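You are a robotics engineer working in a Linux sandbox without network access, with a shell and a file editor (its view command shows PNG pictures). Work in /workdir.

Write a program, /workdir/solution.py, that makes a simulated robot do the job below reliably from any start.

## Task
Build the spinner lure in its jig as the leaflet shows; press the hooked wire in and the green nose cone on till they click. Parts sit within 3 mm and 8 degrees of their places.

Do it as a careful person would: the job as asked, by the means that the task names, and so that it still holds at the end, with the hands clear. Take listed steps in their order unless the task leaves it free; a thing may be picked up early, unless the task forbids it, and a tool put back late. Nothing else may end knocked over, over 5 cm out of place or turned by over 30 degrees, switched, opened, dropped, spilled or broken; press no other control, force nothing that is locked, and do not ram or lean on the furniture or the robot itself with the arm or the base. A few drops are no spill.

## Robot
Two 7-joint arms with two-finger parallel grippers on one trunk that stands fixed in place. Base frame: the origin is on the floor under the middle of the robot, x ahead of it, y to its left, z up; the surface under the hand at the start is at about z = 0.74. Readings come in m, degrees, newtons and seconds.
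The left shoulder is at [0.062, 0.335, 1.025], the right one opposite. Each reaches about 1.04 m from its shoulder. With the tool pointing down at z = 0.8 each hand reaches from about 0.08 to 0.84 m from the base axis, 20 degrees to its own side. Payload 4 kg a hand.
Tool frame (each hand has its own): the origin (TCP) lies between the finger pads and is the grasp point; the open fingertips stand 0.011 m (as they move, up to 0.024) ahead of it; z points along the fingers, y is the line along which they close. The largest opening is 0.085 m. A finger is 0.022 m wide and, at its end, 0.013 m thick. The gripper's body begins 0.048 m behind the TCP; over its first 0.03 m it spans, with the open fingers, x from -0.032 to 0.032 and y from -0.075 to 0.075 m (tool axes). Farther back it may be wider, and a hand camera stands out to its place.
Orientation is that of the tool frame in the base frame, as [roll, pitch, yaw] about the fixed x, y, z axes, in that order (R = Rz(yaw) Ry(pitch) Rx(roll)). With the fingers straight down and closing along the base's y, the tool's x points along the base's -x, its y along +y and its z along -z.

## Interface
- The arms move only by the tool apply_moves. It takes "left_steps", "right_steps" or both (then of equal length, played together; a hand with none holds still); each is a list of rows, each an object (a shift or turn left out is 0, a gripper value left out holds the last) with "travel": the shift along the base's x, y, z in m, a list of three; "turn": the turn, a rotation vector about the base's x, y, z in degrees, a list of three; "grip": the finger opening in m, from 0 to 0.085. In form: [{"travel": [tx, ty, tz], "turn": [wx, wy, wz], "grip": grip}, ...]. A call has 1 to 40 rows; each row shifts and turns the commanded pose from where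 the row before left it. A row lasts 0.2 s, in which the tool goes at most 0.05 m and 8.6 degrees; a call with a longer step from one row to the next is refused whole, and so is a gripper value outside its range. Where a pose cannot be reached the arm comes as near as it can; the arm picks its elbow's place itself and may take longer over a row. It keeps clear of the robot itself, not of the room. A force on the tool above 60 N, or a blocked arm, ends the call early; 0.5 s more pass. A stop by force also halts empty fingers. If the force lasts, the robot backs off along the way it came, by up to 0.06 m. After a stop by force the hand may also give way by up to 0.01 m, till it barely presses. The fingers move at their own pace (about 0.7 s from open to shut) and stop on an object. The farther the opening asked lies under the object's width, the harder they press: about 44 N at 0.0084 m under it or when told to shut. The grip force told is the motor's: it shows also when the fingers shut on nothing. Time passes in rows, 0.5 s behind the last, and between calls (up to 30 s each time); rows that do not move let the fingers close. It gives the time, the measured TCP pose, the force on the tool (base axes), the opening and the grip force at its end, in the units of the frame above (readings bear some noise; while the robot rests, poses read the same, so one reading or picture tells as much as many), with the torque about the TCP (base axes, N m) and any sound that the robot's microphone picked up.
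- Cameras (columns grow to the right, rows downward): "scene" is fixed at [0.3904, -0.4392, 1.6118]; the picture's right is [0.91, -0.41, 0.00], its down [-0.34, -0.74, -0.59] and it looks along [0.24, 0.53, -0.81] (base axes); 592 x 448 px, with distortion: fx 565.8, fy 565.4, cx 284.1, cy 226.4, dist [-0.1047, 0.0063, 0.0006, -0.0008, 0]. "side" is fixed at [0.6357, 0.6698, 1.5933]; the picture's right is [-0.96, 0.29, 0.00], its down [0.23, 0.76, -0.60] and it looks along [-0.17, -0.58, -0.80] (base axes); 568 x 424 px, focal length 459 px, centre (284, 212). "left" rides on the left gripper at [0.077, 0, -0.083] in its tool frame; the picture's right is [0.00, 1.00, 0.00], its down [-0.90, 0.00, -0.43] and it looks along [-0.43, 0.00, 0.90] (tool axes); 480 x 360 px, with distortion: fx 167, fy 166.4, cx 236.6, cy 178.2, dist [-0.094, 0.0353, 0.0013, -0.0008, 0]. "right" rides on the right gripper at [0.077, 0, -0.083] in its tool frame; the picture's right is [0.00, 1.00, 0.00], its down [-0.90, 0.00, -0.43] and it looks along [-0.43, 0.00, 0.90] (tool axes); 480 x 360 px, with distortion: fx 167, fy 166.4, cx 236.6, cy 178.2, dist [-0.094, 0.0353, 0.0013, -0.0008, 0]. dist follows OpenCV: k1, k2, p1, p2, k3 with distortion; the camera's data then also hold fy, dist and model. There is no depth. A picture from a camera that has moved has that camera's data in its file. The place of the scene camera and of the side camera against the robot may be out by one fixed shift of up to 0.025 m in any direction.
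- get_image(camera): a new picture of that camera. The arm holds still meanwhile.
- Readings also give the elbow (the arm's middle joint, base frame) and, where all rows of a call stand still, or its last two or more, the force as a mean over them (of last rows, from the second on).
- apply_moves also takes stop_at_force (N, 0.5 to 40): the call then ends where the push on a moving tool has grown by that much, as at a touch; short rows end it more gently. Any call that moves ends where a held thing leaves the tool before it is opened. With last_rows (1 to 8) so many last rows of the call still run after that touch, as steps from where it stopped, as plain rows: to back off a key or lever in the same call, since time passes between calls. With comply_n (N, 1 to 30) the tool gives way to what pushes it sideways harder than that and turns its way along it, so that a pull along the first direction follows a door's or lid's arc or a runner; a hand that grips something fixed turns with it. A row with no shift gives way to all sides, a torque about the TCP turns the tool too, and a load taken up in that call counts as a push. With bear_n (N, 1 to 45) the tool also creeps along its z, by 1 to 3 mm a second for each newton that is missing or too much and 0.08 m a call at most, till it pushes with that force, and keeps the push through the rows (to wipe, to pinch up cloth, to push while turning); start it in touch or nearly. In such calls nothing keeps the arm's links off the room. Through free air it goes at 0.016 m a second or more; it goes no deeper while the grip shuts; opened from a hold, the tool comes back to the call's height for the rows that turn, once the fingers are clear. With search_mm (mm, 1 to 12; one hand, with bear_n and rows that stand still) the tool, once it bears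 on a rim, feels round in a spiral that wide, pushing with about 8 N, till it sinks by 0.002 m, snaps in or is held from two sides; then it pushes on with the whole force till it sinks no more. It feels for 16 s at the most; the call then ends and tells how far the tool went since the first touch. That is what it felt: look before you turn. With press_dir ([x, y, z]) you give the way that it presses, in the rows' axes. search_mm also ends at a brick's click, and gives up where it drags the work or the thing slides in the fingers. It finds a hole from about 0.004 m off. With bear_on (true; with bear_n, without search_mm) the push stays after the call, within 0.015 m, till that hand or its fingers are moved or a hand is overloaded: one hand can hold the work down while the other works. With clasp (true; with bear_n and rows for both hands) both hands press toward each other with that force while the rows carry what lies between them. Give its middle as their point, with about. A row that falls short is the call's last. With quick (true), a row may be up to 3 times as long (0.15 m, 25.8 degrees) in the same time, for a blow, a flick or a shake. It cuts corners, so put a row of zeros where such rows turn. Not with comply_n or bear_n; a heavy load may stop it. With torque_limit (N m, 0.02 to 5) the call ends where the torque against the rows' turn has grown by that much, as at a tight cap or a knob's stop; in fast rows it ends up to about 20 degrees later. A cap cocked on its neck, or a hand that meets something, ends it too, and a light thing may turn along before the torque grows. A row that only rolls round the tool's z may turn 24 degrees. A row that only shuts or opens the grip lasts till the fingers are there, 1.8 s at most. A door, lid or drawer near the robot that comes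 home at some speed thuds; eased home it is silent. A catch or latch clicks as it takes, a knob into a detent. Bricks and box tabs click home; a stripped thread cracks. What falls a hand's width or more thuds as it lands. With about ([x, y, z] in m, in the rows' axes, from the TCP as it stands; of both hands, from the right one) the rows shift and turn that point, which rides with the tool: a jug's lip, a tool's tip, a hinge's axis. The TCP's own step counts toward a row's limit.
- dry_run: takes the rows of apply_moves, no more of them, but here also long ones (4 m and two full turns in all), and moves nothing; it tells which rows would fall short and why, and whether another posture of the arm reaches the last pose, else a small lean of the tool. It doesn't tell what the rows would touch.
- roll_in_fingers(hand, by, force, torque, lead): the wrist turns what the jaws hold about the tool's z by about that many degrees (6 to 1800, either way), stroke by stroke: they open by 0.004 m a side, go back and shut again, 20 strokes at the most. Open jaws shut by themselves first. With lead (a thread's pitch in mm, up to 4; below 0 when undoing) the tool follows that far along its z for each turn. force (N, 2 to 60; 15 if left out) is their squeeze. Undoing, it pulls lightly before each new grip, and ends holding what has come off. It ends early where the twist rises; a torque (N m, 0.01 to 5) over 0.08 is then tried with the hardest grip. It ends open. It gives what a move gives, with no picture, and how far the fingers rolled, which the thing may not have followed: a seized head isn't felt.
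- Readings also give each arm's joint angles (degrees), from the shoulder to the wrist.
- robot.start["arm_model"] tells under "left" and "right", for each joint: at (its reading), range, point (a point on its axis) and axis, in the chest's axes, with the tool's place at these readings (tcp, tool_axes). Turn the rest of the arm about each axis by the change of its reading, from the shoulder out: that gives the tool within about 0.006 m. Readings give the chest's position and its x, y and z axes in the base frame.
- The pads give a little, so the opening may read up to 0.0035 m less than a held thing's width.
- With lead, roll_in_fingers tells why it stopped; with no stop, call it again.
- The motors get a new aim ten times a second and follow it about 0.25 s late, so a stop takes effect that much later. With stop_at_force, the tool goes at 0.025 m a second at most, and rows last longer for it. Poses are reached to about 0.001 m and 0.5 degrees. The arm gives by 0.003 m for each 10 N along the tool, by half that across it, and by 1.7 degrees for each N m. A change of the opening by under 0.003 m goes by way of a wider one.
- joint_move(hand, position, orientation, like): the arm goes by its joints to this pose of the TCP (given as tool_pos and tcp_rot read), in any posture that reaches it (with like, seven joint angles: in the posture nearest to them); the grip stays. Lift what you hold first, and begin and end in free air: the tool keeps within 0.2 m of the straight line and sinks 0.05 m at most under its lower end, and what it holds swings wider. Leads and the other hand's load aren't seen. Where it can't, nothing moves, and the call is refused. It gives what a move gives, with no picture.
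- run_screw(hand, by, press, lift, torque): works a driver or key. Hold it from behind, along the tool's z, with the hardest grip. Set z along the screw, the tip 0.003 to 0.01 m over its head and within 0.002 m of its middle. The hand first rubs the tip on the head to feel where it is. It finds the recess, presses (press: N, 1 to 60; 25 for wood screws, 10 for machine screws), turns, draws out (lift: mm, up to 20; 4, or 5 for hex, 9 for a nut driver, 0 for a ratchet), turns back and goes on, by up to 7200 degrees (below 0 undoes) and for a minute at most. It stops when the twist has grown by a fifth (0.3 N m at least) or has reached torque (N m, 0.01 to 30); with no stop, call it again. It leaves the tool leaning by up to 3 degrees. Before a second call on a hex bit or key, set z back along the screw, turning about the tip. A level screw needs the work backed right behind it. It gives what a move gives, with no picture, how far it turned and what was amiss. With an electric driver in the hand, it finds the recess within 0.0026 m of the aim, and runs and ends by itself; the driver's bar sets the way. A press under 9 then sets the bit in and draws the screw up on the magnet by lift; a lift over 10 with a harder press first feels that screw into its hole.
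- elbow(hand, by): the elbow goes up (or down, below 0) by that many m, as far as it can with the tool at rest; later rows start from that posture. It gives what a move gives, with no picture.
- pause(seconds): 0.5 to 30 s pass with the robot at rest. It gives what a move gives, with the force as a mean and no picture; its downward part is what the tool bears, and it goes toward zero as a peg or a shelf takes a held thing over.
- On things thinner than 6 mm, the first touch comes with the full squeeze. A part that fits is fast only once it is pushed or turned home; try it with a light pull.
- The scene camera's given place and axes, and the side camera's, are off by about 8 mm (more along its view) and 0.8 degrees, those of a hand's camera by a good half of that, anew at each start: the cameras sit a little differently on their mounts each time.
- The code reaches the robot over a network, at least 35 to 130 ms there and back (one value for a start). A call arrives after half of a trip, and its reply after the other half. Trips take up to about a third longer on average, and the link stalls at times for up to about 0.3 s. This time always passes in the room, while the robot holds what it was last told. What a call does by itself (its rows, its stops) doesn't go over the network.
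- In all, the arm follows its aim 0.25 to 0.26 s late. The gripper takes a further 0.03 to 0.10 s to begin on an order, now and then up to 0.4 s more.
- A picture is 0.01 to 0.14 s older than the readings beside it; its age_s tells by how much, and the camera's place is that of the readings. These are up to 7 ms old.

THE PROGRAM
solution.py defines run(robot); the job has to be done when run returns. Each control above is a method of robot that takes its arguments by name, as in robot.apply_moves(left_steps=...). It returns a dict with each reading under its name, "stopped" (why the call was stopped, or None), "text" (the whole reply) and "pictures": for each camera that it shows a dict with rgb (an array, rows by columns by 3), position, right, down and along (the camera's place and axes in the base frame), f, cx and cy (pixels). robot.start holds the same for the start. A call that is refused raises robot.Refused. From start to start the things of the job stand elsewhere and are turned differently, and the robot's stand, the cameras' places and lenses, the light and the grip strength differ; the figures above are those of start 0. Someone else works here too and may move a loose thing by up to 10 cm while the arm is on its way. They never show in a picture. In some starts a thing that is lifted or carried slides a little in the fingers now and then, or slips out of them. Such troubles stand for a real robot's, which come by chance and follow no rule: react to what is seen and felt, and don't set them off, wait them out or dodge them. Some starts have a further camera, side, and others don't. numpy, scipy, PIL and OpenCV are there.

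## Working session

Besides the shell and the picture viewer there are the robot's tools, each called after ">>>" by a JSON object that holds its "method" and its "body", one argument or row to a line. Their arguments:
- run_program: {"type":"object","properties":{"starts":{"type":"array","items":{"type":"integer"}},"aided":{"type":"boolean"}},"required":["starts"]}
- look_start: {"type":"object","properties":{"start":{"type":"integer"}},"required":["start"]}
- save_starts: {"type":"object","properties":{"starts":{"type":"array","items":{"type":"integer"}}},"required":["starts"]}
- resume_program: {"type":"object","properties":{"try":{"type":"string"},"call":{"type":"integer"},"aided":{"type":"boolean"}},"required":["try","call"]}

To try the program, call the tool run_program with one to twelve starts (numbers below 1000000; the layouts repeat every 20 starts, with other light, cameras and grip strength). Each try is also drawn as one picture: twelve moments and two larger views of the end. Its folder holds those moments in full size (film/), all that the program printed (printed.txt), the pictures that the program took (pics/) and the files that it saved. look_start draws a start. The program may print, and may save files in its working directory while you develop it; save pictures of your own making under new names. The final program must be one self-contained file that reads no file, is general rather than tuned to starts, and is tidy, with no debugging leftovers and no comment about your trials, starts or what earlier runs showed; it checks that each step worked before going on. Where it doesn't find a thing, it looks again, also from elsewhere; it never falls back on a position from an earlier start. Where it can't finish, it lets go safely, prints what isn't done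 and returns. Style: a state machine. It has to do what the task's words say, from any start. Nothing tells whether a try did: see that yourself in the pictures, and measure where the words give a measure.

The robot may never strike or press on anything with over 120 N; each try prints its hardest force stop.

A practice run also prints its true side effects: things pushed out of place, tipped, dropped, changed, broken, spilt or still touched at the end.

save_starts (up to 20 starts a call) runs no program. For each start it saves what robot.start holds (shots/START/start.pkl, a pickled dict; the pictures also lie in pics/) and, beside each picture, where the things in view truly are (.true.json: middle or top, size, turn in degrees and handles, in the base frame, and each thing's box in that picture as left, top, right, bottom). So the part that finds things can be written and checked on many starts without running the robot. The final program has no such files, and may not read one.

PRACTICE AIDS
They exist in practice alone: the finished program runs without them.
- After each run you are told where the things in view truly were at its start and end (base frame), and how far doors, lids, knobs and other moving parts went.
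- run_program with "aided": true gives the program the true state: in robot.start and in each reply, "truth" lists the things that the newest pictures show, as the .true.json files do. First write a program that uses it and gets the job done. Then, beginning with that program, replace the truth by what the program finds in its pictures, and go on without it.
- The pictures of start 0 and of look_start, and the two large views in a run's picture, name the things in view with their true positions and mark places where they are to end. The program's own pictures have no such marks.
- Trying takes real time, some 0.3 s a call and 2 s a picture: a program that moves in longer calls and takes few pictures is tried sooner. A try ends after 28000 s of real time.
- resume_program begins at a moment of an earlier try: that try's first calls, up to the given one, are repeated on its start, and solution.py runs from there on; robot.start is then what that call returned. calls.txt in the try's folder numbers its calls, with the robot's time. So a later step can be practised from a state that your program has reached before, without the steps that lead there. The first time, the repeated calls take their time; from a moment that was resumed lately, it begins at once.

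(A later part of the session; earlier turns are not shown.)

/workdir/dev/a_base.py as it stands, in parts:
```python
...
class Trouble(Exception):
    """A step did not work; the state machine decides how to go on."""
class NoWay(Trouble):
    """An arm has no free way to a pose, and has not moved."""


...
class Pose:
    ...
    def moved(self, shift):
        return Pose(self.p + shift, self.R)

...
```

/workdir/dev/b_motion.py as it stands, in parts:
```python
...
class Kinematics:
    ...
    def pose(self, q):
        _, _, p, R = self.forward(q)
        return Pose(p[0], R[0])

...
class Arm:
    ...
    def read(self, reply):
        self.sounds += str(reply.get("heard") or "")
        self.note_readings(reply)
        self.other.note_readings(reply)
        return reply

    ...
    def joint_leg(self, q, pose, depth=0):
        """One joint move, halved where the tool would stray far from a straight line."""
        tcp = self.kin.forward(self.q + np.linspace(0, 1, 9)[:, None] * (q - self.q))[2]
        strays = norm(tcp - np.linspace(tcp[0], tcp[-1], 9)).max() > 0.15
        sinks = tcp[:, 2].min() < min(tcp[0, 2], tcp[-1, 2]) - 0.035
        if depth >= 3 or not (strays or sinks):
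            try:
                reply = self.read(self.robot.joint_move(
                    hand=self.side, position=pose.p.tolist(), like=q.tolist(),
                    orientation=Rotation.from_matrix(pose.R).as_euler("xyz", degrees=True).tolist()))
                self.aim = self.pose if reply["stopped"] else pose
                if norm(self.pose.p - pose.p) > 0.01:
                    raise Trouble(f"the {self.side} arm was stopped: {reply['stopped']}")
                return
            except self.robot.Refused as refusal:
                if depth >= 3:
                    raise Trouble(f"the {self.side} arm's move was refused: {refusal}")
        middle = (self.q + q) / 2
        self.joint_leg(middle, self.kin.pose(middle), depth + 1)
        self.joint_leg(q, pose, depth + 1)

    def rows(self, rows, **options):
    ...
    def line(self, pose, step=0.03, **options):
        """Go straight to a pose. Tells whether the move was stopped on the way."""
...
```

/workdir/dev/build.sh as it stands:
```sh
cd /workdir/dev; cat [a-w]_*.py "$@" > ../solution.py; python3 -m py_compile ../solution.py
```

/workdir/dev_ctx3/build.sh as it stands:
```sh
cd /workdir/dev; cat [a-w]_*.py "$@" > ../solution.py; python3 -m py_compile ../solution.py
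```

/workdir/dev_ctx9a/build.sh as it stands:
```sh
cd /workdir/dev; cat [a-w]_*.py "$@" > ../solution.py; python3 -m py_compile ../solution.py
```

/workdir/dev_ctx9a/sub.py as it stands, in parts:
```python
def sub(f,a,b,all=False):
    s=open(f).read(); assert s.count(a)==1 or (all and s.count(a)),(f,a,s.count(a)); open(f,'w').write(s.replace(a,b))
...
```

```bash
cd /workdir/dev; cat > /tmp/e.py <<'EOF'
exec(open('/workdir/dev/sub.py').read())
f='/workdir/dev/b_motion.py'
sub(f,'''                if depth >= 3:
                    raise Trouble(f"the {self.side} arm's move was refused: {refusal}")
        middle = (self.q + q) / 2
        self.joint_leg(middle, self.kin.pose(middle), depth + 1)
''','''                if depth >= 3:
                    raise NoWay(f"the {self.side} arm's move was refused: {refusal}")
        middle = (self.q + q) / 2
        with contextlib.suppress(NoWay):
            self.joint_leg(middle, self.kin.pose(middle), depth + 1)
''')
sub(f,'"""One joint move, halved where the tool would stray far from a straight line."""','"""One joint move, halved where the tool would stray far from a straight line or the robot refuses it."""')
sub('/workdir/dev/a_base.py','"""An arm has no free way to a pose, and has not moved."""','"""An arm has no free way to a pose, and stands in free air."""')
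EOF
python3 /tmp/e.py; cat l_things.py k_grasp.py
```

```text
# ------------------------------------------------------------ the lure's things
# Each can be found in pictures, fitted near a guess (lying or held), and grasped.


class Wire:
    name, balls = "hooked wire", WIRE_BALLS

    def find(self, views, ground):
        return next((pose for pose, score in find_wire(views, ground) if score > 0.22), None)

    def inspect(self, arm, guess, ground):
        """Close pictures of the thing where it lies."""
        points = guess.out([[0.005, 0, 0.02], [0, 0, WIRE_TIP], [BEND, 0, WIRE_FOOT], [2 * BEND, 0, 0]])
        crosswise = [heading_of(guess.z) + side + off for off in (0, -25, 25, -45, 45) for side in (90, -90)]
        return (arm.look_at(points, (0.17, 0.2), crosswise, (-38, -26), (15, 28))
                + arm.look_at(points, (0.16, 0.2), ALL_ROUND, (5, 15)))

    def fit(self, views, guess, ground):
        """The pose where it lies near a guess, and how plain that is in the pictures: from 1 up it is sure."""
        first = fit_wire(views, guess, 0.003, (4, 2, 8), ground=ground)
        second = fit_wire(views, first[0], 0.003, (2, 2, 8), ground=ground)
        pose, score = max(first, second, key=lambda result: result[1])
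        return pose, score / 0.28

    def fit_held(self, views, guess, tool=None):
        """The pose near a close guess. The pads of a tool that holds the wire keep it in their plane."""
        if tool is None:
            pose, score = fit_wire(views, guess, 0.003, (2, 2, 4))
        else:
            pads, endwise = np.abs(tool.y @ guess.R), abs(tool.z @ guess.z) > 0.7
            pose, score = fit_wire(views, guess, 0.003 - 0.0022 * pads, (*(0.6 + 4 * pads[:2]), 15 if endwise else 0.1),
                                   endwise, guess.into(tool.out(0.012 * UP))[2])
        return pose if score > 0.1 else None

    def gripped(self, held, gap):
        """The pose in the tool frame that the fingers bring the thing to as they shut to a gap."""
        return Pose(held.p * [1, 0, 1], swing(held.z, held.z * [1, 0, 1]) @ held.R)

    def unrest(self, axes):
        """The cost of laying the thing down with these axes."""
        return np.arcsin(np.abs(axes[2])) @ [2, 0, 7]

    def grasps(self, room, pose, others, heights=(0.005, 0, 0.022, -0.022, 0.03, 0.04, 0.05, 0.06)):
        """Grasps from above on the collar or the shaft, which leave its tip free."""
        hook = balls_at(pose, WIRE_BALLS[WIRE_BALLS[:, 0] > 0.004] - [0, 0, 0, 0.002])
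        return [grasp for along in heights for way in (1, -1)
                for grasp in pinch(room, np.vstack([others, hook]), pose.out([0, 0, along]), frame(-UP, way * pose.z),
                                   2 * (COLLAR_RADIUS if abs(along) < 0.015 else WIRE_RADIUS), pad_spots(0.008),
                                   25 * abs(along))]

    def carrying_grasps(self, room, pose, others):
        return self.grasps(room, pose, others) + self.grasps(room, pose, others, (0.07, 0.08, 0.09, 0.1))


class Part:
    """A part that is threaded on: rings (height, radius) of its shape and its grip height in mm, and its colour."""

    reversible, keyed, bored_through, slipperiness = False, False, True, 8

    def __init__(self, name, rings, grip, tint=None, hues=None):
        self.name, self.tint, self.hues = name, tint, hues
        heights, self.radii = np.array(rings).T * MM
        self.half = heights[-1] / 2
        self.levels, self.grip = heights - self.half, grip * MM - self.half
        self.width = 2 * self.radii.max()
        self.reach = np.hypot(self.levels, self.radii).max()
        self.balls = np.array([[*level(a)[:2] * (r - 0.004), np.clip(z, 0.003 - self.half, self.half - 0.003), 0.004]
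                               for z in np.linspace(-self.half, self.half, 5) for a in range(0, 360, 36)
                               for r in [np.interp(z * 0.85, self.levels, self.radii)]])

    def tinted(self, rgb):
        """Above 0 where the picture has this part's colour."""
        return rgb @ np.array(self.tint, np.float32)

    def coloured(self, rgb):
        smooth = blur(rgb, 0.6)
        hue = (cv2.cvtColor(smooth, cv2.COLOR_RGB2HSV)[..., 0] + 60) % 360 - 60
        return (self.tinted(smooth) > 1.5) & (hue > self.hues[0]) & (hue < self.hues[1])

    def patches(self, rgb):
        mask = cv2.morphologyEx(self.coloured(rgb).astype(np.uint8), cv2.MORPH_CLOSE, np.ones((3, 3)))
        return ndimage.label(ndimage.binary_fill_holes(mask))[0]

    def extent(self, slopes):
        """How far the part reaches along directions whose parts along its bore are given."""
        slopes = np.asarray(slopes)[..., None]
        return (self.levels * slopes + self.radii * np.sqrt(np.clip(1 - slopes ** 2, 0, 1))).max(-1)

    def find(self, views, ground):
        rivals = [part for part in PARTS if part.tint == self.tint == YELLOWISH and part is not self]
        return next((pose for pose, share in find_round(views, self, ground)
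                     if share > 0.5 and all(fit_round(views, rival, pose, 0.01)[1] < share for rival in rivals)), None)

    def inspect(self, arm, guess, ground):
        views = arm.look_at(guess.p, (0.14, 0.16, 0.19), ALL_ROUND, (-40, -28), (12, 25))
        views += arm.look_at(guess.p, (0.14, 0.16, 0.19), ALL_ROUND, (0, 12), (32, 20, 5))
        pose, plain = self.fit(views, guess, ground) if views else (guess, 0)
        if plain > 0.7 and angle(pose.z, UP) > 12:
            ways = (0, 180) if abs(pose.z[2]) < 0.4 else (180 * (pose.z[2] < 0),)
            headings = [heading_of(pose.z) + way + off for off in (0, -30, 30, -60, 60) for way in ways]
            views += arm.look_at(pose.p, (0.14, 0.17), headings, (-42, -28), (12, 25))
        return views

    def fit(self, views, guess, ground):
        pose, share = fit_round(views, self, guess, 0.004)
        return self.resting(pose, ground), share / 0.6

    def resting(self, pose, ground):
        """The pose, set right onto the table or the board where it about stands or lies on one."""
        if not self.reversible and 0 < pose.z[2] < 0.28:
            return Pose(pose.p, swing(pose.z, pose.z * [1, 1, 0]) @ pose.R)
        foot = pose.p[2] - self.half
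        error = foot - ground.under(foot)
        return pose.moved(-error * UP) if abs(error) < 0.003 and abs(pose.z[2]) > 0.999 else pose

    def fit_held(self, views, guess, tool=None):
        def unlikely(axes):
            """Between the pads of a tool, a part rolls about the line along which they close."""
            lean = angle(axes, guess.z) / 10
            if tool is None or len(views) < 2:
                return 12 * lean ** 2
            return 0.8 * np.log1p(lean ** 2) + ((axes - guess.z) @ tool.y / 0.13) ** 2

        pose, share = fit_round(views, self, guess, np.array([0.003, 0.003, 0.001 * len(views)]), unlikely)
        return pose if share > 0.5 else None

    def fit_seated(self, views, seat):
        return self.fit_held(views, seat)

    def gripped(self, held, gap):
        flip = turn(EX, 180 * (self.reversible and held.z[2] > 0))
        return Pose(held.p - held.out([0, 0, self.grip]) * EY, held.R @ flip)

    def unrest(self, axes):
        lean = angle(axes[:, 2] * (np.sign(axes[2, 2]) if self.reversible else 1), UP)
        return 6 * min(lean / np.degrees(np.arctan2(self.radii[0], self.half)), 1.6) ** 2

    def holds(self, pose):
        """Headings in the part's frame from which the fingers may come, with the width and a cost for each."""
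        return [(heading_of(pose.R[2]) + heading, self.width, 0) for heading in range(0, 360, 15)]

    def grasps(self, room, pose, others, tilts=((38, 0), (50, 1), (62, 2))):
        """Grasps from which the part can be threaded: the fingers lean against its bore and end above its foot."""
        grasps = []
        for end in [pose, pose @ Pose([0, 0, 0], turn(EX, 180))][:1 + self.reversible]:
            for (heading, width, cost), (tilt, more) in itertools.product(self.holds(end), tilts):
                axes = end.R @ leaning(heading, tilt)
                if axes[2, 2] < -0.4 and abs(axes[2, 1]) < 0.4:
                    deepest = min((self.grip + self.half - 0.0012) / bearing(0, tilt).sum(), 0.008)
                    grasps += pinch(room, others, end.out([0, 0, self.grip]), axes, width, pad_spots(deepest, True),
                                    cost + more + 6 * abs(axes[2, 1]))
        return grasps

    def rough_grasps(self, room, pose, others):
        """Grasps that do to carry the part to a better place."""
        grasps, balls = [], balls_at(pose, self.balls)
        for heading in range(0, 360, 10):
            closing = level(heading + 90)
            spread, slope = (balls[:, :3] - pose.p) @ closing, abs(closing @ pose.z)
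            low, high = (spread - balls[:, 3]).min(), (spread + balls[:, 3]).max()
            for tilt in (0, 10, -10, 17, -17, 30, -30, 45, -45, 55, 63):
                grasps += pinch(room, others, pose.p + (low + high) / 2 * closing, leaning(heading, tilt), high - low,
                                ANY_SPOTS, 1 + self.slipperiness * min(slope, 1.3 - slope))
        for grasp in grasps:
            grasp.narrowest = min(grasp.width, self.width, 2 * self.half)
        return grasps

    def carrying_grasps(self, room, pose, others):
        """Grasps from which the part can be stood up, and rough ones."""
        tilts = [(tilt, 0) for tilt in (0, 20, 45, 62, 70, 76, 82, 90, 110)]
        return self.grasps(room, pose, others, tilts) + self.rough_grasps(room, pose, others)


class Bead(Part):
    reversible, slipperiness = True, 2

    def __init__(self, name, diameter, height, tint, hues):
        rings = [(z + height / 2, np.sqrt(diameter ** 2 / 4 - z * z)) for z in np.linspace(-height / 2, height / 2, 11)]
        super().__init__(name, rings, height / 2, tint, hues)


class Cone(Part):
    keyed, bored_through = True, False

    def __init__(self):
        super().__init__("nose cone", [(0, 7.2), (11, 7.3), (15, 6.3), (18, 4.9), (21, 3.0)], 7, GREENISH, (80, 170))
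        self.balls = np.vstack([self.balls, [0, 0, self.half + 0.003, 0.003]])

    def fit(self, views, guess, ground):
        pose, plain = super().fit(views, guess, ground)
        return fit_eye(views, pose, self.half), plain

    def fit_held(self, views, guess, tool=None):
        pose = super().fit_held(views, guess, tool)
        seen = pose and fit_eye(views, pose, self.half)
        return Pose(pose.p, frame(pose.z, pose.x + seen.x)) if pose and angle(pose.x, seen.x) < 6 else seen


class Propeller(Part):
    reversible, keyed = True, True

    def __init__(self):
        super().__init__("propeller", [(0, HUB_RADIUS / MM), (2 * HUB_HALF / MM, HUB_RADIUS / MM)], HUB_HALF / MM)
        self.balls = np.vstack([self.balls, np.column_stack([BLADE_POINTS, np.full(len(BLADE_POINTS), 0.001)])])

    def find(self, views, ground):
        return next((pose for pose, score in find_propeller(views, ground) if score > 0.25), None)

    def fit(self, views, guess, ground):
        starts = [guess @ Pose([0, 0, 0], turn(EX, roll)) for roll in (0, -25, 25, -55, 55, 90)]
        pose, score = max((fit_propeller(views, start) for start in starts), key=lambda result: result[1])
        if score < 0.33:
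            found = find_propeller(views, ground.round(guess.p, 0.045))
            pose, score = max([(pose, score), *found], key=lambda result: result[1])
        if angle(pose.z, UP) < 11:
            pose = Pose(pose.p, swing(pose.z, UP) @ pose.R)
        return self.resting(pose, ground), score / 0.33

    def fit_held(self, views, guess, tool=None):
        pose, score = fit_propeller(views, guess, np.array([0.002, 0.001, 0.0007]), 3, 3)
        bore = guess.z if min(angle(pose.z, guess.z), angle(pose.z, -guess.z)) < 18 else pose.z
        above = [view for view in views if angle(view.camera.p - pose.p, bore) < 35 and view.sees(pose.p[None], 0)[0]]
        blades = fit_propeller(above, pose, 0.0007, 2, 2)[0].x if 0 < len(above) < len(views) else pose.x
        return Pose(pose.p, frame(bore, blades)) if score > 0.2 else None

    def fit_seated(self, views, seat):
        """On the wire it may have spun to any heading."""
        pose, _ = max((fit_propeller(views, seat @ Pose([0, 0, 0], turn(UP, heading)), 0.001, 3, 1)
                       for heading in range(-90, 90, 15)), key=lambda result: result[1])
        return self.fit_held(views, Pose(seat.p, frame(seat.z, pose.x)))

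    def gripped(self, held, gap):
        if gap > HUB_RADIUS:
            return super().gripped(held, gap) if abs(held.p[0]) < 0.013 else held
        side = -np.sign(held.p @ held.x)
        middle, face = held.out([side * BLADE_MIDDLE, 0, 0]), held.R @ turn(EX, side * BLADE_PITCH) @ UP
        return Pose(middle * [1, 0, 1], swing(face, np.sign(face[1]) * EY)) @ Pose(held.p - middle, held.R)

    def holds(self, pose):
        return [(0, self.width, 0), (180, self.width, 0), (90, 2 * BLADE_TIP, 5), (270, 2 * BLADE_TIP, 5)]

    def rough_grasps(self, room, pose, others):
        """Grasps across a blade, the steeper the better. The fingers may turn it till it lies flat between them."""
        grasps = []
        for side, way, out, lean in itertools.product((-1, 1), (0, 180), (0, 0.007), (0, -14, 14)):
            chord = pose.R @ turn(EX, side * BLADE_PITCH) @ EY
            axes = leaning(heading_of(pose.x) + way, 0) @ turn(EX, lean)
            point = pose.out([side * (BLADE_MIDDLE + out), 0, 0]) + 0.002 * chord[2] * chord
            flat = abs(chord @ axes[:, 1])
            grasps += pinch(room, others, point, axes, 0.001 + (0.016 - 0.004 * abs(chord[2])) * flat,
                            pad_spots(0.0045), 2 * flat + 80 * out + abs(lean) / 14)
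        for grasp in grasps:
            grasp.narrowest = 0.0008
        return grasps

    def guiding_grasps(self, pose):
        """Loose grasps that bring a blade of the threaded propeller to where this pose has it."""
        grasps, gap = [], 0.015
        for inward in heading_of(pose.x) + np.array([0, 180]):
            tips = pose.p - 0.026 * level(inward) - 0.007 * UP
            for way, tilt, cost in ((0, 15, 0), (180, -15, 0), (0, 28, 1)):
                axes = leaning(inward + way, tilt)
                grasps.append(Grasp(Pose(tips - tip_reach(gap) * axes[:, 2], axes), 0.052, gap, cost))
        return grasps


REDDISH, YELLOWISH, GREENISH = (0.8, -1.25, 0), (0.2, 0.27, -1), (-0.85, 1, -0.4)
WIRE, PROPELLER, CONE = Wire(), Propeller(), Cone()
PARTS = [
    Part("orange skirt", [(0, 13.2), (3, 13.2), (10, 11.8), (18, 9.6), (26, 7.2)], 7, REDDISH, (12, 31)),
    Part("brass body", [(0, 7.6), (4, 8.9), (9, 9.4), (15, 9.1), (22, 7.9), (28, 6.0)], 11, YELLOWISH, (29, 65)),
    Bead("red bead", 18, 15, REDDISH, (-25, 12)),
    PROPELLER,
    Bead("yellow bead", 16, 13, YELLOWISH, (33, 65)),
    CONE,
]


# --------------------------------------------------------------------- grasps

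LET_GO = 0.009


def finger_points(gap):
    """Points in the tool frame on the ends of both fingers."""
    end = [(x, y, 0) for x in np.linspace(-0.011, 0.011, 7) for y in (0, 0.005, 0.01)]
    flanks = [(x, y, z) for x in (-0.011, 0, 0.011)
              for y, z in ((0.013, 0.004), (0.013, 0.02), (0, 0.02), (0.016, 0.035))]
    return np.array([[x, side * (gap / 2 + y), tip_reach(gap) - z] for side in (-1, 1) for x, y, z in end + flanks])


def pad_spots(deepest, corner=False):
    """Spots on the pads (off their middle, and back from their ends) down their middle or toward a corner."""
    depths = np.arange(deepest, 0.0008, -0.0002)
    return np.column_stack([(depths - 0.011) * corner, depths])


def inset(spots):
    """How far spots lie within the pads."""
    return np.minimum(0.011 - np.abs(spots[..., 0]), spots[..., 1])


ANY_SPOTS = np.array([(aside, depth) for aside in (0, 3, -3, 5, -5, 7, -7, 8, -8, 9, -9)
                      for depth in (8, 6, 5, 4, 3.3, 2.7, 2.1, 1.5, 1)]) * MM
ANY_SPOTS = ANY_SPOTS[np.argsort(-inset(ANY_SPOTS).round(5), kind="stable")]


def hand_room(pose, gaps, balls):
    """How far the hand stays from some balls, at these openings."""
    if len(balls) == 0:
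        return np.inf
    local, least = pose.into(balls[:, :3])[:, None], np.inf
    for gap in gaps:
        middles, half = finger_boxes(gap)
        rest = hand_balls(gap)[4:]
        distances = np.hstack([box_distance(local - middles, half), norm(local - rest[:, :3]) - rest[:, 3]])
        least = min(least, (distances.min(1) - balls[:, 3]).min())
    return least


class Grasp:
    """A way to take a thing: the tool's pose, the opening to come with and the width that is gripped."""

    def __init__(self, pose, opening, width, cost):
        self.pose, self.opening, self.cost = pose, opening, cost
        self.width = self.narrowest = width
        self.above, self.q = pose.moved(0.05 * UP), None


def pinch(room, others, point, axes, width, spots, cost=0.0):
    """A list with the best grasp of a point with these tool axes, empty where the fingers have no room.

    The point comes to the first of some spots on the pads that the room allows. others are balls
    that the hand should keep clear of.
    """
    grasps, room = [], room.near(point, 0.06 + width / 2)
    places = point - np.column_stack([spots[:, 0], np.zeros(len(spots)), tip_reach(width) - spots[:, 1]]) @ axes.T
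    for spare, more in ((0.016, 0), (0.011, 0.6), (0.007, 1.1)):
        if grasps and grasps[-1].cost < cost + more:
            break
        gaps = np.linspace(width, width + spare, 3)
        fingers = np.vstack([finger_points(gap) for gap in gaps]) @ axes.T
        clear = room.distance(places[:, None] + fingers, room.screens).min(1) > 1.5 * MM
        if clear.any():
            pose, hold = Pose(places[clear.argmax()], axes), inset(spots[clear.argmax()])
            free = min(hand_room(pose, gaps, others), room.distance(pose.p + fingers).min() + 0.0025, 0.004)
            grasps.append(Grasp(pose, width + spare, width,
                                cost + more + 10 * max(1 - hold / 0.004, 0) ** 2 + 6 * (1 - free / 0.004) ** 2))
    return sorted(grasps, key=lambda grasp: grasp.cost)[:1]


def reachable(arm, grasps, limit, onward=lambda grasp: 0.0):
    """The cheapest grasp that the arm reaches, or None; onward tells the cost of what has to follow it."""
    best, least = None, np.inf
    for grasp in sorted(grasps, key=lambda grasp: grasp.cost):
        if grasp.cost > min(least - 0.3, limit):
            break
        grasp.q, cost = arm.posture(grasp.above, 0.002, gap=grasp.opening)
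        if grasp.q is None or grasp.cost + cost > least:
            continue
        low = arm.kin.refined(grasp.q, grasp.pose)
        if low is None or arm.clearance(low, grasp.opening, reaching=True) < 0.001:
            continue
        cost += grasp.cost + onward(grasp)
        if cost < least:
            best, least = grasp, cost
    return best


def layings(thing, held, gap):
    """Tool poses that set a held thing down on the origin, each with a cost, the cheapest first."""
    options, hand = [], hand_balls(gap + LET_GO)[4:]
    fingers = np.vstack([finger_points(gap), finger_points(gap + LET_GO)])
    for axis, lean in [(EY, lean) for lean in range(-70, 71, 5)] + [(EX, lean) for lean in range(-40, 41, 5) if lean]:
        tool = Pose([0, 0, 0], turn(axis, lean) @ leaning(0, 0))
        balls = balls_at(tool @ held, thing.balls)
        foot = (balls[:, 2] - balls[:, 3]).min()
        lowest = min(foot, tool.out(fingers)[:, 2].min(), (tool.out(hand[:, :3])[:, 2] - hand[:, 3]).min() - 0.002)
        options.append((thing.unrest((tool @ held).R) + 700 * (foot - lowest) + abs(lean) / 60,
                        tool.moved(-np.array([*balls[:, :2].mean(0), lowest]))))
    return sorted(options, key=lambda option: option[0])
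```

```bash
cd /workdir/dev; sh build.sh xdev.py xjob.py; python3 -c "import ast;ast.parse(open('/workdir/solution.py').read())"; df -h /workdir | tail -1
```

```text
/dev/vda        252G  8.5G   73G  11% /
```

>>> {"method": "run_program", "body": {
  "starts": [165,166,167,168,169,170,171,172,173,174,175,176],
  "aided": true
}}

```text
start 165: the program ran to its end; ended at 223 s after 83 calls; force stops 0; side effects: none; picture: runs/037_start165/film.png
truly, at the start (base frame, m): lure skirt middle [0.312, 0.182, 0.762], turned -126.0 degrees; brass lure body middle [0.536, -0.003, 0.754], turned 161.0 degrees; red bead middle [0.562, 0.155, 0.747], turned -139.0 degrees; lure propeller middle [0.453, 0.021, 0.747], turned 157.0 degrees; yellow bead middle [0.338, 0.395, 0.746], turned -105.0 degrees; hooked wire middle [0.515, 0.374, 0.743], turned 85.0 degrees; nose cone middle [0.378, 0.081, 0.763], turned -142.0 degrees; lure jig middle [0.41, -0.165, 0.766], turned -90.0 degrees; lure leaflet middle [0.738, 0.035, 0.873], turned -78.0 degrees; lure parts board middle [0.42, 0.195, 0.761], turned -90.0 degrees
truly, at the end (base frame, m): lure skirt middle [0.306, 0.182, 0.762], turned -125.0 degrees; brass lure body middle [0.536, -0.003, 0.754], turned 161.0 degrees; red bead middle [0.562, 0.155, 0.747], turned -139.0 degrees; lure propeller middle [0.453, 0.021, 0.747], turned 157.0 degrees; yellow bead middle [0.338, 0.395, 0.746], turned -105.0 degrees; hooked wire middle [0.515, 0.374, 0.743], turned 85.0 degrees; nose cone middle [0.374, 0.082, 0.763], turned -141.0 degrees; blue beaded hook middle [0.412, -0.476, 0.756], turned -96.0 degrees; yellow beaded hook middle [0.327, -0.458, 0.756], turned -82.0 degrees; red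 beaded hook middle [0.509, -0.462, 0.756], turned -76.0 degrees; yellow rig braid middle [0.34, -0.563, 0.75]; blue rig braid middle [0.42, -0.578, 0.75]; rig parts board middle [0.42, -0.575, 0.747], turned -90.0 degrees; yellow lead weight middle [0.346, -0.647, 0.757], turned -104.0 degrees; lure jig middle [0.41, -0.165, 0.766], turned -90.0 degrees; lure parts board middle [0.414, 0.197, 0.761], turned -89.0 degrees
Setback: the left arm was stopped: stopped (left hand): the held thing left the tool; the commanded pose is now the measured one.
Setback: the fingers have no way to the hooked wire.
Setback: the fingers have no way to the hooked wire.
Setback: the fingers have no way to the hooked wire.
Setback: the fingers have no way to the hooked wire.
Not done: fitting the hooked wire, fitting the orange skirt, fitting the brass body, fitting the red bead, fitting the propeller, fitting the yellow bead, fitting the nose cone.

start 166: the program ran to its end; ended at 716 s after 427 calls; force stops 0; side effects: none; picture: runs/037_start166/film.png
truly, at the start (base frame, m): lure skirt middle [0.541, 0.057, 0.762], turned 58.0 degrees; brass lure body middle [0.399, -0.001, 0.754], turned -40.0 degrees; red bead middle [0.661, 0.22, 0.747], turned -72.0 degrees; lure propeller middle [0.568, 0.349, 0.747], turned 0.0 degrees; yellow bead middle [0.377, 0.292, 0.746], turned -53.0 degrees; hooked wire middle [0.396, 0.185, 0.749], turned 92.0 degrees; nose cone middle [0.525, 0.183, 0.763], turned 84.0 degrees; lure jig middle [0.51, -0.215, 0.766], turned -90.0 degrees; lure leaflet middle [0.831, -0.148, 0.873], turned -109.0 degrees; lure parts board middle [0.52, 0.145, 0.761], turned -90.0 degrees
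truly, at the end (base frame, m): lure skirt middle [0.51, -0.2, 0.837], turned 59.0 degrees; brass lure body middle [0.51, -0.2, 0.864], turned 35.0 degrees; red bead middle [0.51, -0.2, 0.885], turned -41.0 degrees; lure propeller middle [0.51, -0.2, 0.9], turned -87.0 degrees; yellow bead middle [0.51, -0.2, 0.913], turned -8.0 degrees; hooked wire middle [0.511, -0.211, 0.843], turned -86.0 degrees; nose cone middle [0.51, -0.2, 0.935], turned 93.0 degrees; yellow beaded hook middle [0.427, -0.508, 0.756], turned -82.0 degrees; blue beaded hook middle [0.512, -0.525, 0.756], turned -96.0 degrees; yellow rig braid middle [0.441, -0.613, 0.75]; rig parts board middle [0.52, -0.625, 0.747], turned -90.0 degrees; red beaded hook middle [0.609, -0.512, 0.756], turned -76.0 degrees; yellow lead weight middle [0.446, -0.697, 0.757], turned -104.0 degrees; red rig braid middle [0.608, -0.619, 0.75]; lure jig middle [0.511, -0.213, 0.766], turned -88.0 degrees; lure parts board middle [0.52, 0.15, 0.761], turned -91.0 degrees
The hooked wire is in place.
The orange skirt is in place.
The brass body is in place.
The red bead is in place.
The propeller is in place.
The yellow bead is in place.
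The nose cone is in place.
The lure is built.

start 167: the program ran to its end; ended at 803 s after 518 calls; force stops 0; side effects: none; picture: runs/037_start167/film.png
truly, at the start (base frame, m): lure skirt middle [0.66, 0.365, 0.753], turned -12.0 degrees; brass lure body middle [0.684, 0.184, 0.754], turned 88.0 degrees; red bead middle [0.504, 0.23, 0.756], turned 83.0 degrees; lure propeller middle [0.525, 0.052, 0.756], turned 43.0 degrees; yellow bead middle [0.488, 0.144, 0.755], turned 120.0 degrees; hooked wire middle [0.495, 0.349, 0.75], turned -174.0 degrees; nose cone middle [0.392, 0.043, 0.754], turned -1.0 degrees; lure jig middle [0.51, -0.165, 0.766], turned -90.0 degrees; lure parts board middle [0.52, 0.195, 0.761], turned -90.0 degrees; lure leaflet middle [0.802, -0.103, 0.873], turned -86.0 degrees
truly, at the end (base frame, m): lure skirt middle [0.511, -0.152, 0.837], turned -13.0 degrees; brass lure body middle [0.51, -0.151, 0.864], turned 75.0 degrees; red bead middle [0.51, -0.151, 0.885], turned 100.0 degrees; lure propeller middle [0.51, -0.151, 0.9], turned 92.0 degrees; yellow bead middle [0.51, -0.152, 0.913], turned 139.0 degrees; hooked wire middle [0.51, -0.163, 0.843], turned -90.0 degrees; nose cone middle [0.51, -0.152, 0.935], turned 93.0 degrees; yellow beaded hook middle [0.427, -0.458, 0.756], turned -82.0 degrees; blue beaded hook middle [0.512, -0.476, 0.756], turned -96.0 degrees; yellow rig braid middle [0.44, -0.563, 0.75]; blue rig braid middle [0.52, -0.578, 0.75]; rig parts board middle [0.52, -0.575, 0.747], turned -90.0 degrees; red beaded hook middle [0.609, -0.462, 0.756], turned -76.0 degrees; yellow lead weight middle [0.446, -0.647, 0.757], turned -104.0 degrees; red rig braid middle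 [0.608, -0.569, 0.75]; lure jig middle [0.51, -0.165, 0.766], turned -90.0 degrees
The hooked wire is in place.
The orange skirt is in place.
The brass body is in place.
The red bead is in place.
The propeller is in place.
The yellow bead is in place.
Setback: the left arm was stopped: stopped (left hand): the held thing left the tool; the commanded pose is now the measured one.
Setback: the left arm was stopped: stopped (left hand): the held thing left the tool; the commanded pose is now the measured one.
The nose cone is in place.
The lure is built.

start 168: the program ran to its end; ended at 727 s after 438 calls; force stops 0; side effects: none; picture: runs/037_start168/film.png
truly, at the start (base frame, m): lure skirt middle [0.34, 0.19, 0.753], turned 151.0 degrees; brass lure body middle [0.405, 0.427, 0.754], turned 18.0 degrees; red bead middle [0.616, 0.301, 0.747], turned -142.0 degrees; lure propeller middle [0.353, 0.235, 0.749], turned 14.0 degrees; yellow bead middle [0.45, 0.363, 0.755], turned 30.0 degrees; hooked wire middle [0.35, 0.143, 0.747], turned -26.0 degrees; nose cone middle [0.33, 0.378, 0.754], turned 136.0 degrees; lure jig middle [0.46, -0.115, 0.766], turned -90.0 degrees; lure parts board middle [0.47, 0.245, 0.761], turned -90.0 degrees; lure leaflet middle [0.76, -0.022, 0.873], turned -86.0 degrees
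truly, at the end (base frame, m): lure skirt middle [0.459, -0.102, 0.837], turned -135.0 degrees; brass lure body middle [0.46, -0.102, 0.864], turned 16.0 degrees; red bead middle [0.46, -0.102, 0.885], turned -162.0 degrees; lure propeller middle [0.46, -0.102, 0.9], turned 90.0 degrees; yellow bead middle [0.46, -0.102, 0.913], turned 29.0 degrees; hooked wire middle [0.46, -0.113, 0.843], turned -88.0 degrees; nose cone middle [0.46, -0.102, 0.935], turned -90.0 degrees; yellow beaded hook middle [0.377, -0.408, 0.756], turned -82.0 degrees; blue beaded hook middle [0.462, -0.426, 0.756], turned -96.0 degrees; yellow rig braid middle [0.39, -0.513, 0.75]; red beaded hook middle [0.559, -0.412, 0.756], turned -76.0 degrees; rig parts board middle [0.47, -0.525, 0.747], turned -90.0 degrees; yellow lead weight middle [0.396, -0.597, 0.757], turned -104.0 degrees; red rig braid middle [0.558, -0.519, 0.75]; lure jig middle [0.46, -0.115, 0.766], turned -90.0 degrees; lure parts board middle [0.47, 0.245, 0.761], turned -90.0 degrees
The hooked wire is in place.
The orange skirt is in place.
The brass body is in place.
The red bead is in place.
The propeller is in place.
The yellow bead is in place.
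The nose cone is in place.
The lure is built.

start 169: the program ran to its end; ended at 687 s after 423 calls; force stops 0; side effects: none; picture: runs/037_start169/film.png
truly, at the start (base frame, m): lure skirt middle [0.299, -0.059, 0.758], turned -157.0 degrees; brass lure body middle [0.294, 0.087, 0.754], turned -107.0 degrees; red bead middle [0.391, 0.061, 0.756], turned -81.0 degrees; lure propeller middle [0.41, 0.213, 0.749], turned -102.0 degrees; yellow bead middle [0.552, 0.088, 0.746], turned -175.0 degrees; hooked wire middle [0.334, 0.235, 0.745], turned 171.0 degrees; nose cone middle [0.469, 0.241, 0.754], turned 158.0 degrees; lure jig middle [0.41, -0.315, 0.766], turned -90.0 degrees; lure parts board middle [0.42, 0.045, 0.761], turned -90.0 degrees; lure leaflet middle [0.77, -0.14, 0.873], turned -90.0 degrees
truly, at the end (base frame, m): lure skirt middle [0.412, -0.301, 0.837], turned -71.0 degrees; brass lure body middle [0.413, -0.3, 0.864], turned -32.0 degrees; red bead middle [0.413, -0.3, 0.885], turned -36.0 degrees; lure propeller middle [0.412, -0.301, 0.9], turned 91.0 degrees; yellow bead middle [0.412, -0.3, 0.913], turned -113.0 degrees; hooked wire middle [0.412, -0.311, 0.843], turned -91.0 degrees; nose cone middle [0.412, -0.3, 0.935], turned -91.0 degrees; blue beaded hook middle [0.413, -0.626, 0.756], turned -96.0 degrees; yellow beaded hook middle [0.327, -0.608, 0.756], turned -82.0 degrees; red beaded hook middle [0.509, -0.612, 0.756], turned -76.0 degrees; yellow rig braid middle [0.341, -0.713, 0.75]; blue rig braid middle [0.421, -0.728, 0.75]; rig parts board middle [0.42, -0.725, 0.747], turned -90.0 degrees; red rig braid middle [0.508, -0.719, 0.75]; yellow lead weight middle [0.346,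 -0.797, 0.757], turned -104.0 degrees; lure jig middle [0.412, -0.313, 0.766], turned -90.0 degrees
The hooked wire is in place.
The orange skirt is in place.
The brass body is in place.
The red bead is in place.
The propeller is in place.
The yellow bead is in place.
The nose cone is in place.
The lure is built.

start 170: the program ran to its end; ended at 611 s after 393 calls; force stops 0; side effects: none; picture: runs/037_start170/film.png
truly, at the start (base frame, m): lure skirt middle [0.663, 0.026, 0.753], turned -14.0 degrees; brass lure body middle [0.521, 0.086, 0.763], turned -129.0 degrees; red bead middle [0.368, 0.216, 0.747], turned 113.0 degrees; lure propeller middle [0.47, 0.125, 0.756], turned -8.0 degrees; yellow bead middle [0.623, 0.046, 0.755], turned -93.0 degrees; hooked wire middle [0.676, 0.301, 0.746], turned -34.0 degrees; nose cone middle [0.667, 0.174, 0.754], turned -54.0 degrees; lure jig middle [0.51, -0.215, 0.766], turned -90.0 degrees; lure parts board middle [0.52, 0.145, 0.761], turned -90.0 degrees
truly, at the end (base frame, m): lure skirt middle [0.51, -0.202, 0.837], turned -105.0 degrees; brass lure body middle [0.51, -0.202, 0.864], turned -107.0 degrees; red bead middle [0.511, -0.202, 0.885], turned 159.0 degrees; lure propeller middle [0.511, -0.202, 0.9], turned 93.0 degrees; yellow bead middle [0.51, -0.202, 0.913], turned -82.0 degrees; hooked wire middle [0.51, -0.213, 0.843], turned -90.0 degrees; nose cone middle [0.51, -0.202, 0.935], turned -90.0 degrees; yellow beaded hook middle [0.427, -0.508, 0.756], turned -82.0 degrees; blue beaded hook middle [0.512, -0.525, 0.756], turned -96.0 degrees; yellow rig braid middle [0.441, -0.613, 0.75]; rig parts board middle [0.52, -0.625, 0.747], turned -90.0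 degrees; red beaded hook middle [0.609, -0.512, 0.756], turned -76.0 degrees; yellow lead weight middle [0.446, -0.697, 0.757], turned -104.0 degrees; red rig braid middle [0.608, -0.619, 0.75]; lure jig middle [0.51, -0.215, 0.766], turned -90.0 degrees; lure parts board middle [0.52, 0.145, 0.761], turned -90.0 degrees
The hooked wire is in place.
The orange skirt is in place.
The brass body is in place.
The red bead is in place.
The propeller is in place.
The yellow bead is in place.
The nose cone is in place.
The lure is built.

start 171: the program ran to its end; ended at 917 s after 500 calls; force stops 0; side effects: none; picture: runs/037_start171/film.png
truly, at the start (base frame, m): lure skirt middle [0.593, 0.201, 0.753], turned -179.0 degrees; brass lure body middle [0.28, 0.266, 0.754], turned 154.0 degrees; red bead middle [0.351, 0.178, 0.757], turned 11.0 degrees; lure propeller middle [0.52, 0.124, 0.756], turned 168.0 degrees; yellow bead middle [0.522, -0.028, 0.748], turned 69.0 degrees; hooked wire middle [0.408, -0.016, 0.748], turned 111.0 degrees; nose cone middle [0.391, 0.055, 0.763], turned 36.0 degrees; lure parts board middle [0.42, 0.145, 0.761], turned -90.0 degrees; lure jig middle [0.41, -0.215, 0.766], turned -90.0 degrees; lure leaflet middle [0.758, 0.029, 0.873], turned -79.0 degrees; red beaded hook middle [0.509, -0.512, 0.756], turned -76.0 degrees
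truly, at the end (base frame, m): lure skirt middle [0.411, -0.202, 0.837], turned 62.0 degrees; brass lure body middle [0.411, -0.202, 0.864], turned -132.0 degrees; red bead middle [0.41, -0.202, 0.886], turned 107.0 degrees; lure propeller middle [0.411, -0.202, 0.9], turned 90.0 degrees; yellow bead middle [0.617, -0.052, 0.746], turned 42.0 degrees; hooked wire middle [0.41, -0.213, 0.843], turned -92.0 degrees; nose cone middle [0.61, -0.028, 0.747], turned -58.0 degrees; blue beaded hook middle [0.412, -0.526, 0.756], turned -96.0 degrees; yellow beaded hook middle [0.327, -0.508, 0.756], turned -82.0 degrees; red beaded hook middle [0.509, -0.512, 0.756], turned -76.0 degrees; yellow rig braid middle [0.34, -0.613, 0.75]; blue rig braid middle [0.42, -0.628, 0.75]; rig parts board middle [0.42, -0.625, 0.747], turned -90.0 degrees; red rig braid middle [0.508, -0.619, 0.75]; yellow lead weight middle [0.346, -0.697, 0.757], turned -104.0 degrees; lure jig middle [0.41, -0.215, 0.766], turned -90.0 degrees
The hooked wire is in place.
The orange skirt is in place.
The brass body is in place.
Setback: the left arm was stopped: stopped (left hand): the held thing left the tool; the commanded pose is now the measured one.
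The red bead is in place.
The propeller is in place.
Setback: the fingers have no way to the yellow bead.
Setback: the fingers have no way to the yellow bead.
Setback: the fingers have no way to the yellow bead.
Setback: the fingers have no way to the yellow bead.
Not done: fitting the yellow bead, fitting the nose cone.

start 172: the program ran to its end; ended at 940 s after 581 calls; force stops 0; side effects: none; picture: runs/037_start172/film.png
truly, at the start (base frame, m): lure skirt middle [0.392, 0.151, 0.762], turned 139.0 degrees; brass lure body middle [0.502, -0.063, 0.754], turned -162.0 degrees; red bead middle [0.424, -0.058, 0.756], turned 144.0 degrees; lure propeller middle [0.435, 0.273, 0.747], turned 164.0 degrees; yellow bead middle [0.506, 0.235, 0.746], turned 113.0 degrees; hooked wire middle [0.277, 0.207, 0.75], turned -100.0 degrees; nose cone middle [0.5, 0.028, 0.754], turned -94.0 degrees; lure jig middle [0.36, -0.265, 0.766], turned -90.0 degrees; lure leaflet middle [0.705, -0.032, 0.873], turned -76.0 degrees; lure parts board middle [0.356, 0.07, 0.761], turned -92.0 degrees; red beaded hook middle [0.459, -0.562, 0.756], turned -76.0 degrees; blue beaded hook middle [0.362, -0.576, 0.756], turned -96.0 degrees
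truly, at the end (base frame, m): lure skirt middle [0.36, -0.252, 0.837], turned 164.0 degrees; brass lure body middle [0.361, -0.252, 0.864], turned -150.0 degrees; red bead middle [0.36, -0.252, 0.885], turned 177.0 degrees; lure propeller middle [0.361, -0.252, 0.9], turned -91.0 degrees; yellow bead middle [0.361, -0.252, 0.913], turned 22.0 degrees; hooked wire middle [0.36, -0.263, 0.843], turned -91.0 degrees; nose cone middle [0.36, -0.252, 0.935], turned 91.0 degrees; blue beaded hook middle [0.362, -0.576, 0.756], turned -96.0 degrees; red beaded hook middle [0.459, -0.562, 0.756], turned -76.0 degrees; yellow beaded hook middle [0.277, -0.558, 0.756], turned -82.0 degrees; blue rig braid middle [0.37, -0.678, 0.75]; rig parts board middle [0.37, -0.675, 0.747], turned -90.0 degrees; yellow rig braid middle [0.29, -0.663, 0.75]; red rig braid middle [0.458, -0.669, 0.75]; yellow lead weight middle [0.296, -0.747, 0.757], turned -104.0 degrees; lure jig middle [0.36, -0.265, 0.766], turned -90.0 degrees
The hooked wire is in place.
The orange skirt is in place.
The brass body is in place.
The red bead is in place.
The propeller is in place.
Setback: the yellow bead has left the left hand.
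The yellow bead is in place.
Setback: the left arm was stopped: stopped (left hand): the held thing left the tool; the commanded pose is now the measured one.
The nose cone is in place.
The lure is built.

start 173: the program ran to its end; ended at 638 s after 384 calls; force stops 0; side effects: none; picture: runs/037_start173/film.png
truly, at the start (base frame, m): lure skirt middle [0.389, 0.264, 0.762], turned -14.0 degrees; brass lure body middle [0.464, 0.176, 0.763], turned 57.0 degrees; red bead middle [0.444, 0.256, 0.756], turned 89.0 degrees; lure propeller middle [0.362, 0.161, 0.756], turned 161.0 degrees; yellow bead middle [0.225, 0.196, 0.746], turned -150.0 degrees; hooked wire middle [0.537, 0.058, 0.743], turned 0.0 degrees; nose cone middle [0.458, 0.386, 0.754], turned 16.0 degrees; lure jig middle [0.36, -0.165, 0.766], turned -90.0 degrees; lure parts board middle [0.37, 0.195, 0.761], turned -90.0 degrees; lure leaflet middle [0.729, -0.065, 0.873], turned -84.0 degrees
truly, at the end (base frame, m): lure skirt middle [0.359, -0.152, 0.837], turned 34.0 degrees; brass lure body middle [0.36, -0.152, 0.864], turned 74.0 degrees; red bead middle [0.359, -0.152, 0.885], turned -120.0 degrees; lure propeller middle [0.36, -0.152, 0.9], turned -91.0 degrees; yellow bead middle [0.36, -0.152, 0.913], turned -45.0 degrees; hooked wire middle [0.36, -0.163, 0.843], turned -88.0 degrees; nose cone middle [0.36, -0.152, 0.935], turned 90.0 degrees; blue beaded hook middle [0.362, -0.476, 0.756], turned -96.0 degrees; red beaded hook middle [0.459, -0.462, 0.756], turned -76.0 degrees; yellow beaded hook middle [0.277, -0.458, 0.756], turned -82.0 degrees; blue rig braid middle [0.37, -0.578, 0.75]; rig parts board middle [0.37, -0.575, 0.747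], turned -90.0 degrees; yellow rig braid middle [0.29, -0.563, 0.75]; red rig braid middle [0.458, -0.569, 0.75]; yellow lead weight middle [0.296, -0.647, 0.757], turned -104.0 degrees; lure parts board middle [0.368, 0.198, 0.761], turned -89.0 degrees
The hooked wire is in place.
The orange skirt is in place.
The brass body is in place.
The red bead is in place.
The propeller is in place.
The yellow bead is in place.
The nose cone is in place.
The lure is built.

start 174: the program ran to its end; ended at 732 s after 435 calls; force stops 0; side effects: none; picture: runs/037_start174/film.png
truly, at the start (base frame, m): lure skirt middle [0.267, 0.228, 0.753], turned -77.0 degrees; brass lure body middle [0.373, 0.29, 0.754], turned -34.0 degrees; red bead middle [0.608, 0.212, 0.747], turned 85.0 degrees; lure propeller middle [0.383, -0.073, 0.749], turned 73.0 degrees; yellow bead middle [0.496, -0.084, 0.746], turned 18.0 degrees; hooked wire middle [0.282, 0.083, 0.747], turned 99.0 degrees; nose cone middle [0.497, 0.253, 0.763], turned -157.0 degrees; lure leaflet middle [0.684, -0.051, 0.873], turned -91.0 degrees; lure jig middle [0.41, -0.265, 0.766], turned -90.0 degrees; lure parts board middle [0.42, 0.095, 0.761], turned -90.0 degrees
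truly, at the end (base frame, m): lure skirt middle [0.41, -0.252, 0.837], turned 13.0 degrees; brass lure body middle [0.41, -0.252, 0.864], turned -6.0 degrees; red bead middle [0.41, -0.252, 0.885], turned 73.0 degrees; lure propeller middle [0.411, -0.252, 0.9], turned -90.0 degrees; yellow bead middle [0.411, -0.251, 0.913], turned 33.0 degrees; hooked wire middle [0.41, -0.263, 0.843], turned -91.0 degrees; nose cone middle [0.41, -0.252, 0.935], turned -90.0 degrees; blue beaded hook middle [0.412, -0.576, 0.756], turned -96.0 degrees; yellow beaded hook middle [0.327, -0.558, 0.756], turned -82.0 degrees; red beaded hook middle [0.509, -0.562, 0.756], turned -76.0 degrees; yellow rig braid middle [0.34, -0.663, 0.75]; blue rig braid middle [0.42, -0.678, 0.75]; rig parts board middle [0.42, -0.675, 0.747], turned -90.0 degrees; red rig braid middle [0.508, -0.669, 0.75]; yellow lead weight middle [0.346, -0.747, 0.757], turned -104.0 degrees; lure jig middle [0.41, -0.265, 0.766], turned -90.0 degrees
The hooked wire is in place.
The orange skirt is in place.
The brass body is in place.
The red bead is in place.
The propeller is in place.
The yellow bead is in place.
The nose cone is in place.
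The lure is built.

start 175: the program ran to its end; ended at 631 s after 315 calls; force stops 0; side effects: none; picture: runs/037_start175/film.png
truly, at the start (base frame, m): lure skirt middle [0.504, -0.063, 0.753], turned 113.0 degrees; brass lure body middle [0.415, 0.037, 0.763], turned -32.0 degrees; red bead middle [0.276, 0.08, 0.756], turned -148.0 degrees; lure propeller middle [0.477, 0.123, 0.747], turned 55.0 degrees; yellow bead middle [0.23, 0.24, 0.755], turned -81.0 degrees; hooked wire middle [0.432, 0.279, 0.747], turned -39.0 degrees; nose cone middle [0.487, 0.045, 0.754], turned 42.0 degrees; lure leaflet middle [0.647, -0.096, 0.873], turned -88.0 degrees; lure jig middle [0.36, -0.265, 0.766], turned -90.0 degrees; lure parts board middle [0.33, 0.104, 0.761], turned -90.0 degrees
truly, at the end (base frame, m): lure skirt middle [0.36, -0.252, 0.837], turned 52.0 degrees; brass lure body middle [0.272, 0.001, 0.763], turned 73.0 degrees; red bead middle [0.276, 0.079, 0.756], turned -148.0 degrees; lure propeller middle [0.477, 0.123, 0.747], turned 55.0 degrees; yellow bead middle [0.229, 0.239, 0.755], turned -81.0 degrees; hooked wire middle [0.36, -0.263, 0.843], turned -90.0 degrees; nose cone middle [0.487, 0.045, 0.754], turned 42.0 degrees; blue beaded hook middle [0.362, -0.576, 0.756], turned -96.0 degrees; red beaded hook middle [0.459, -0.562, 0.756], turned -76.0 degrees; yellow beaded hook middle [0.277, -0.558, 0.756], turned -82.0 degrees; blue rig braid middle [0.37, -0.678, 0.75]; rig parts board middle [0.37, -0.675, 0.747], turned -90.0 degrees; red rig braid middle [0.458, -0.669, 0.75]; yellow rig braid middle [0.29, -0.663, 0.75]; yellow lead weight middle [0.296, -0.747, 0.757], turned -104.0 degrees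; lure jig middle [0.36, -0.265, 0.766], turned -90.0 degrees
The hooked wire is in place.
The orange skirt is in place.
Setback: the left arm was stopped: stopped (left hand): the held thing left the tool; the commanded pose is now the measured one.
Setback: the brass body has left the left hand.
Setback: the brass body has left the left hand.
Setback: the fingers have no way to the brass body.
Setback: the fingers have no way to the brass body.
Setback: the fingers have no way to the brass body.
Not done: fitting the brass body, fitting the red bead, fitting the propeller, fitting the yellow bead, fitting the nose cone.

start 176: the program ran to its end; ended at 625 s after 401 calls; force stops 0; side effects: none; picture: runs/037_start176/film.png
truly, at the start (base frame, m): lure skirt middle [0.226, 0.252, 0.753], turned -114.0 degrees; brass lure body middle [0.51, 0.001, 0.754], turned 39.0 degrees; red bead middle [0.274, 0.326, 0.747], turned 94.0 degrees; lure propeller middle [0.52, 0.059, 0.747], turned 76.0 degrees; yellow bead middle [0.349, 0.033, 0.755], turned -65.0 degrees; hooked wire middle [0.252, 0.052, 0.75], turned 105.0 degrees; nose cone middle [0.383, 0.008, 0.763], turned -135.0 degrees; lure jig middle [0.36, -0.215, 0.766], turned -90.0 degrees; red beaded hook middle [0.459, -0.512, 0.756], turned -76.0 degrees; blue beaded hook middle [0.362, -0.526, 0.756], turned -96.0 degrees; red rig braid middle [0.458, -0.619, 0.75]; yellow beaded hook middle [0.277, -0.508, 0.756], turned -82.0 degrees; lure parts board middle [0.37, 0.145, 0.761], turned -90.0 degrees; rig parts board middle [0.37, -0.625, 0.747], turned -90.0 degrees; blue rig braid middle [0.37, -0.628, 0.75]; lure leaflet middle [0.698, 0.081, 0.873], turned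 -75.0 degrees
truly, at the end (base frame, m): lure skirt middle [0.36, -0.202, 0.837], turned -13.0 degrees; brass lure body middle [0.361, -0.202, 0.864], turned 74.0 degrees; red bead middle [0.36, -0.202, 0.885], turned -133.0 degrees; lure propeller middle [0.36, -0.202, 0.9], turned 93.0 degrees; yellow bead middle [0.36, -0.202, 0.913], turned -20.0 degrees; hooked wire middle [0.36, -0.213, 0.843], turned -90.0 degrees; nose cone middle [0.36, -0.202, 0.935], turned -92.0 degrees; blue beaded hook middle [0.362, -0.526, 0.756], turned -96.0 degrees; red beaded hook middle [0.459, -0.512, 0.756], turned -76.0 degrees; yellow beaded hook middle [0.277, -0.508, 0.756], turned -82.0 degrees; blue rig braid middle [0.37, -0.628, 0.75]; rig parts board middle [0.37, -0.625, 0.747], turned -90.0 degrees; red rig braid middle [0.458, -0.619, 0.75]; yellow rig braid middle [0.29, -0.613, 0.75]; yellow lead weight middle [0.296, -0.697, 0.757], turned -104.0 degrees; lure jig middle [0.36, -0.215, 0.766], turned -90.0 degrees
The hooked wire is in place.
The orange skirt is in place.
The brass body is in place.
The red bead is in place.
The propeller is in place.
The yellow bead is in place.
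The nose cone is in place.
The lure is built.
```

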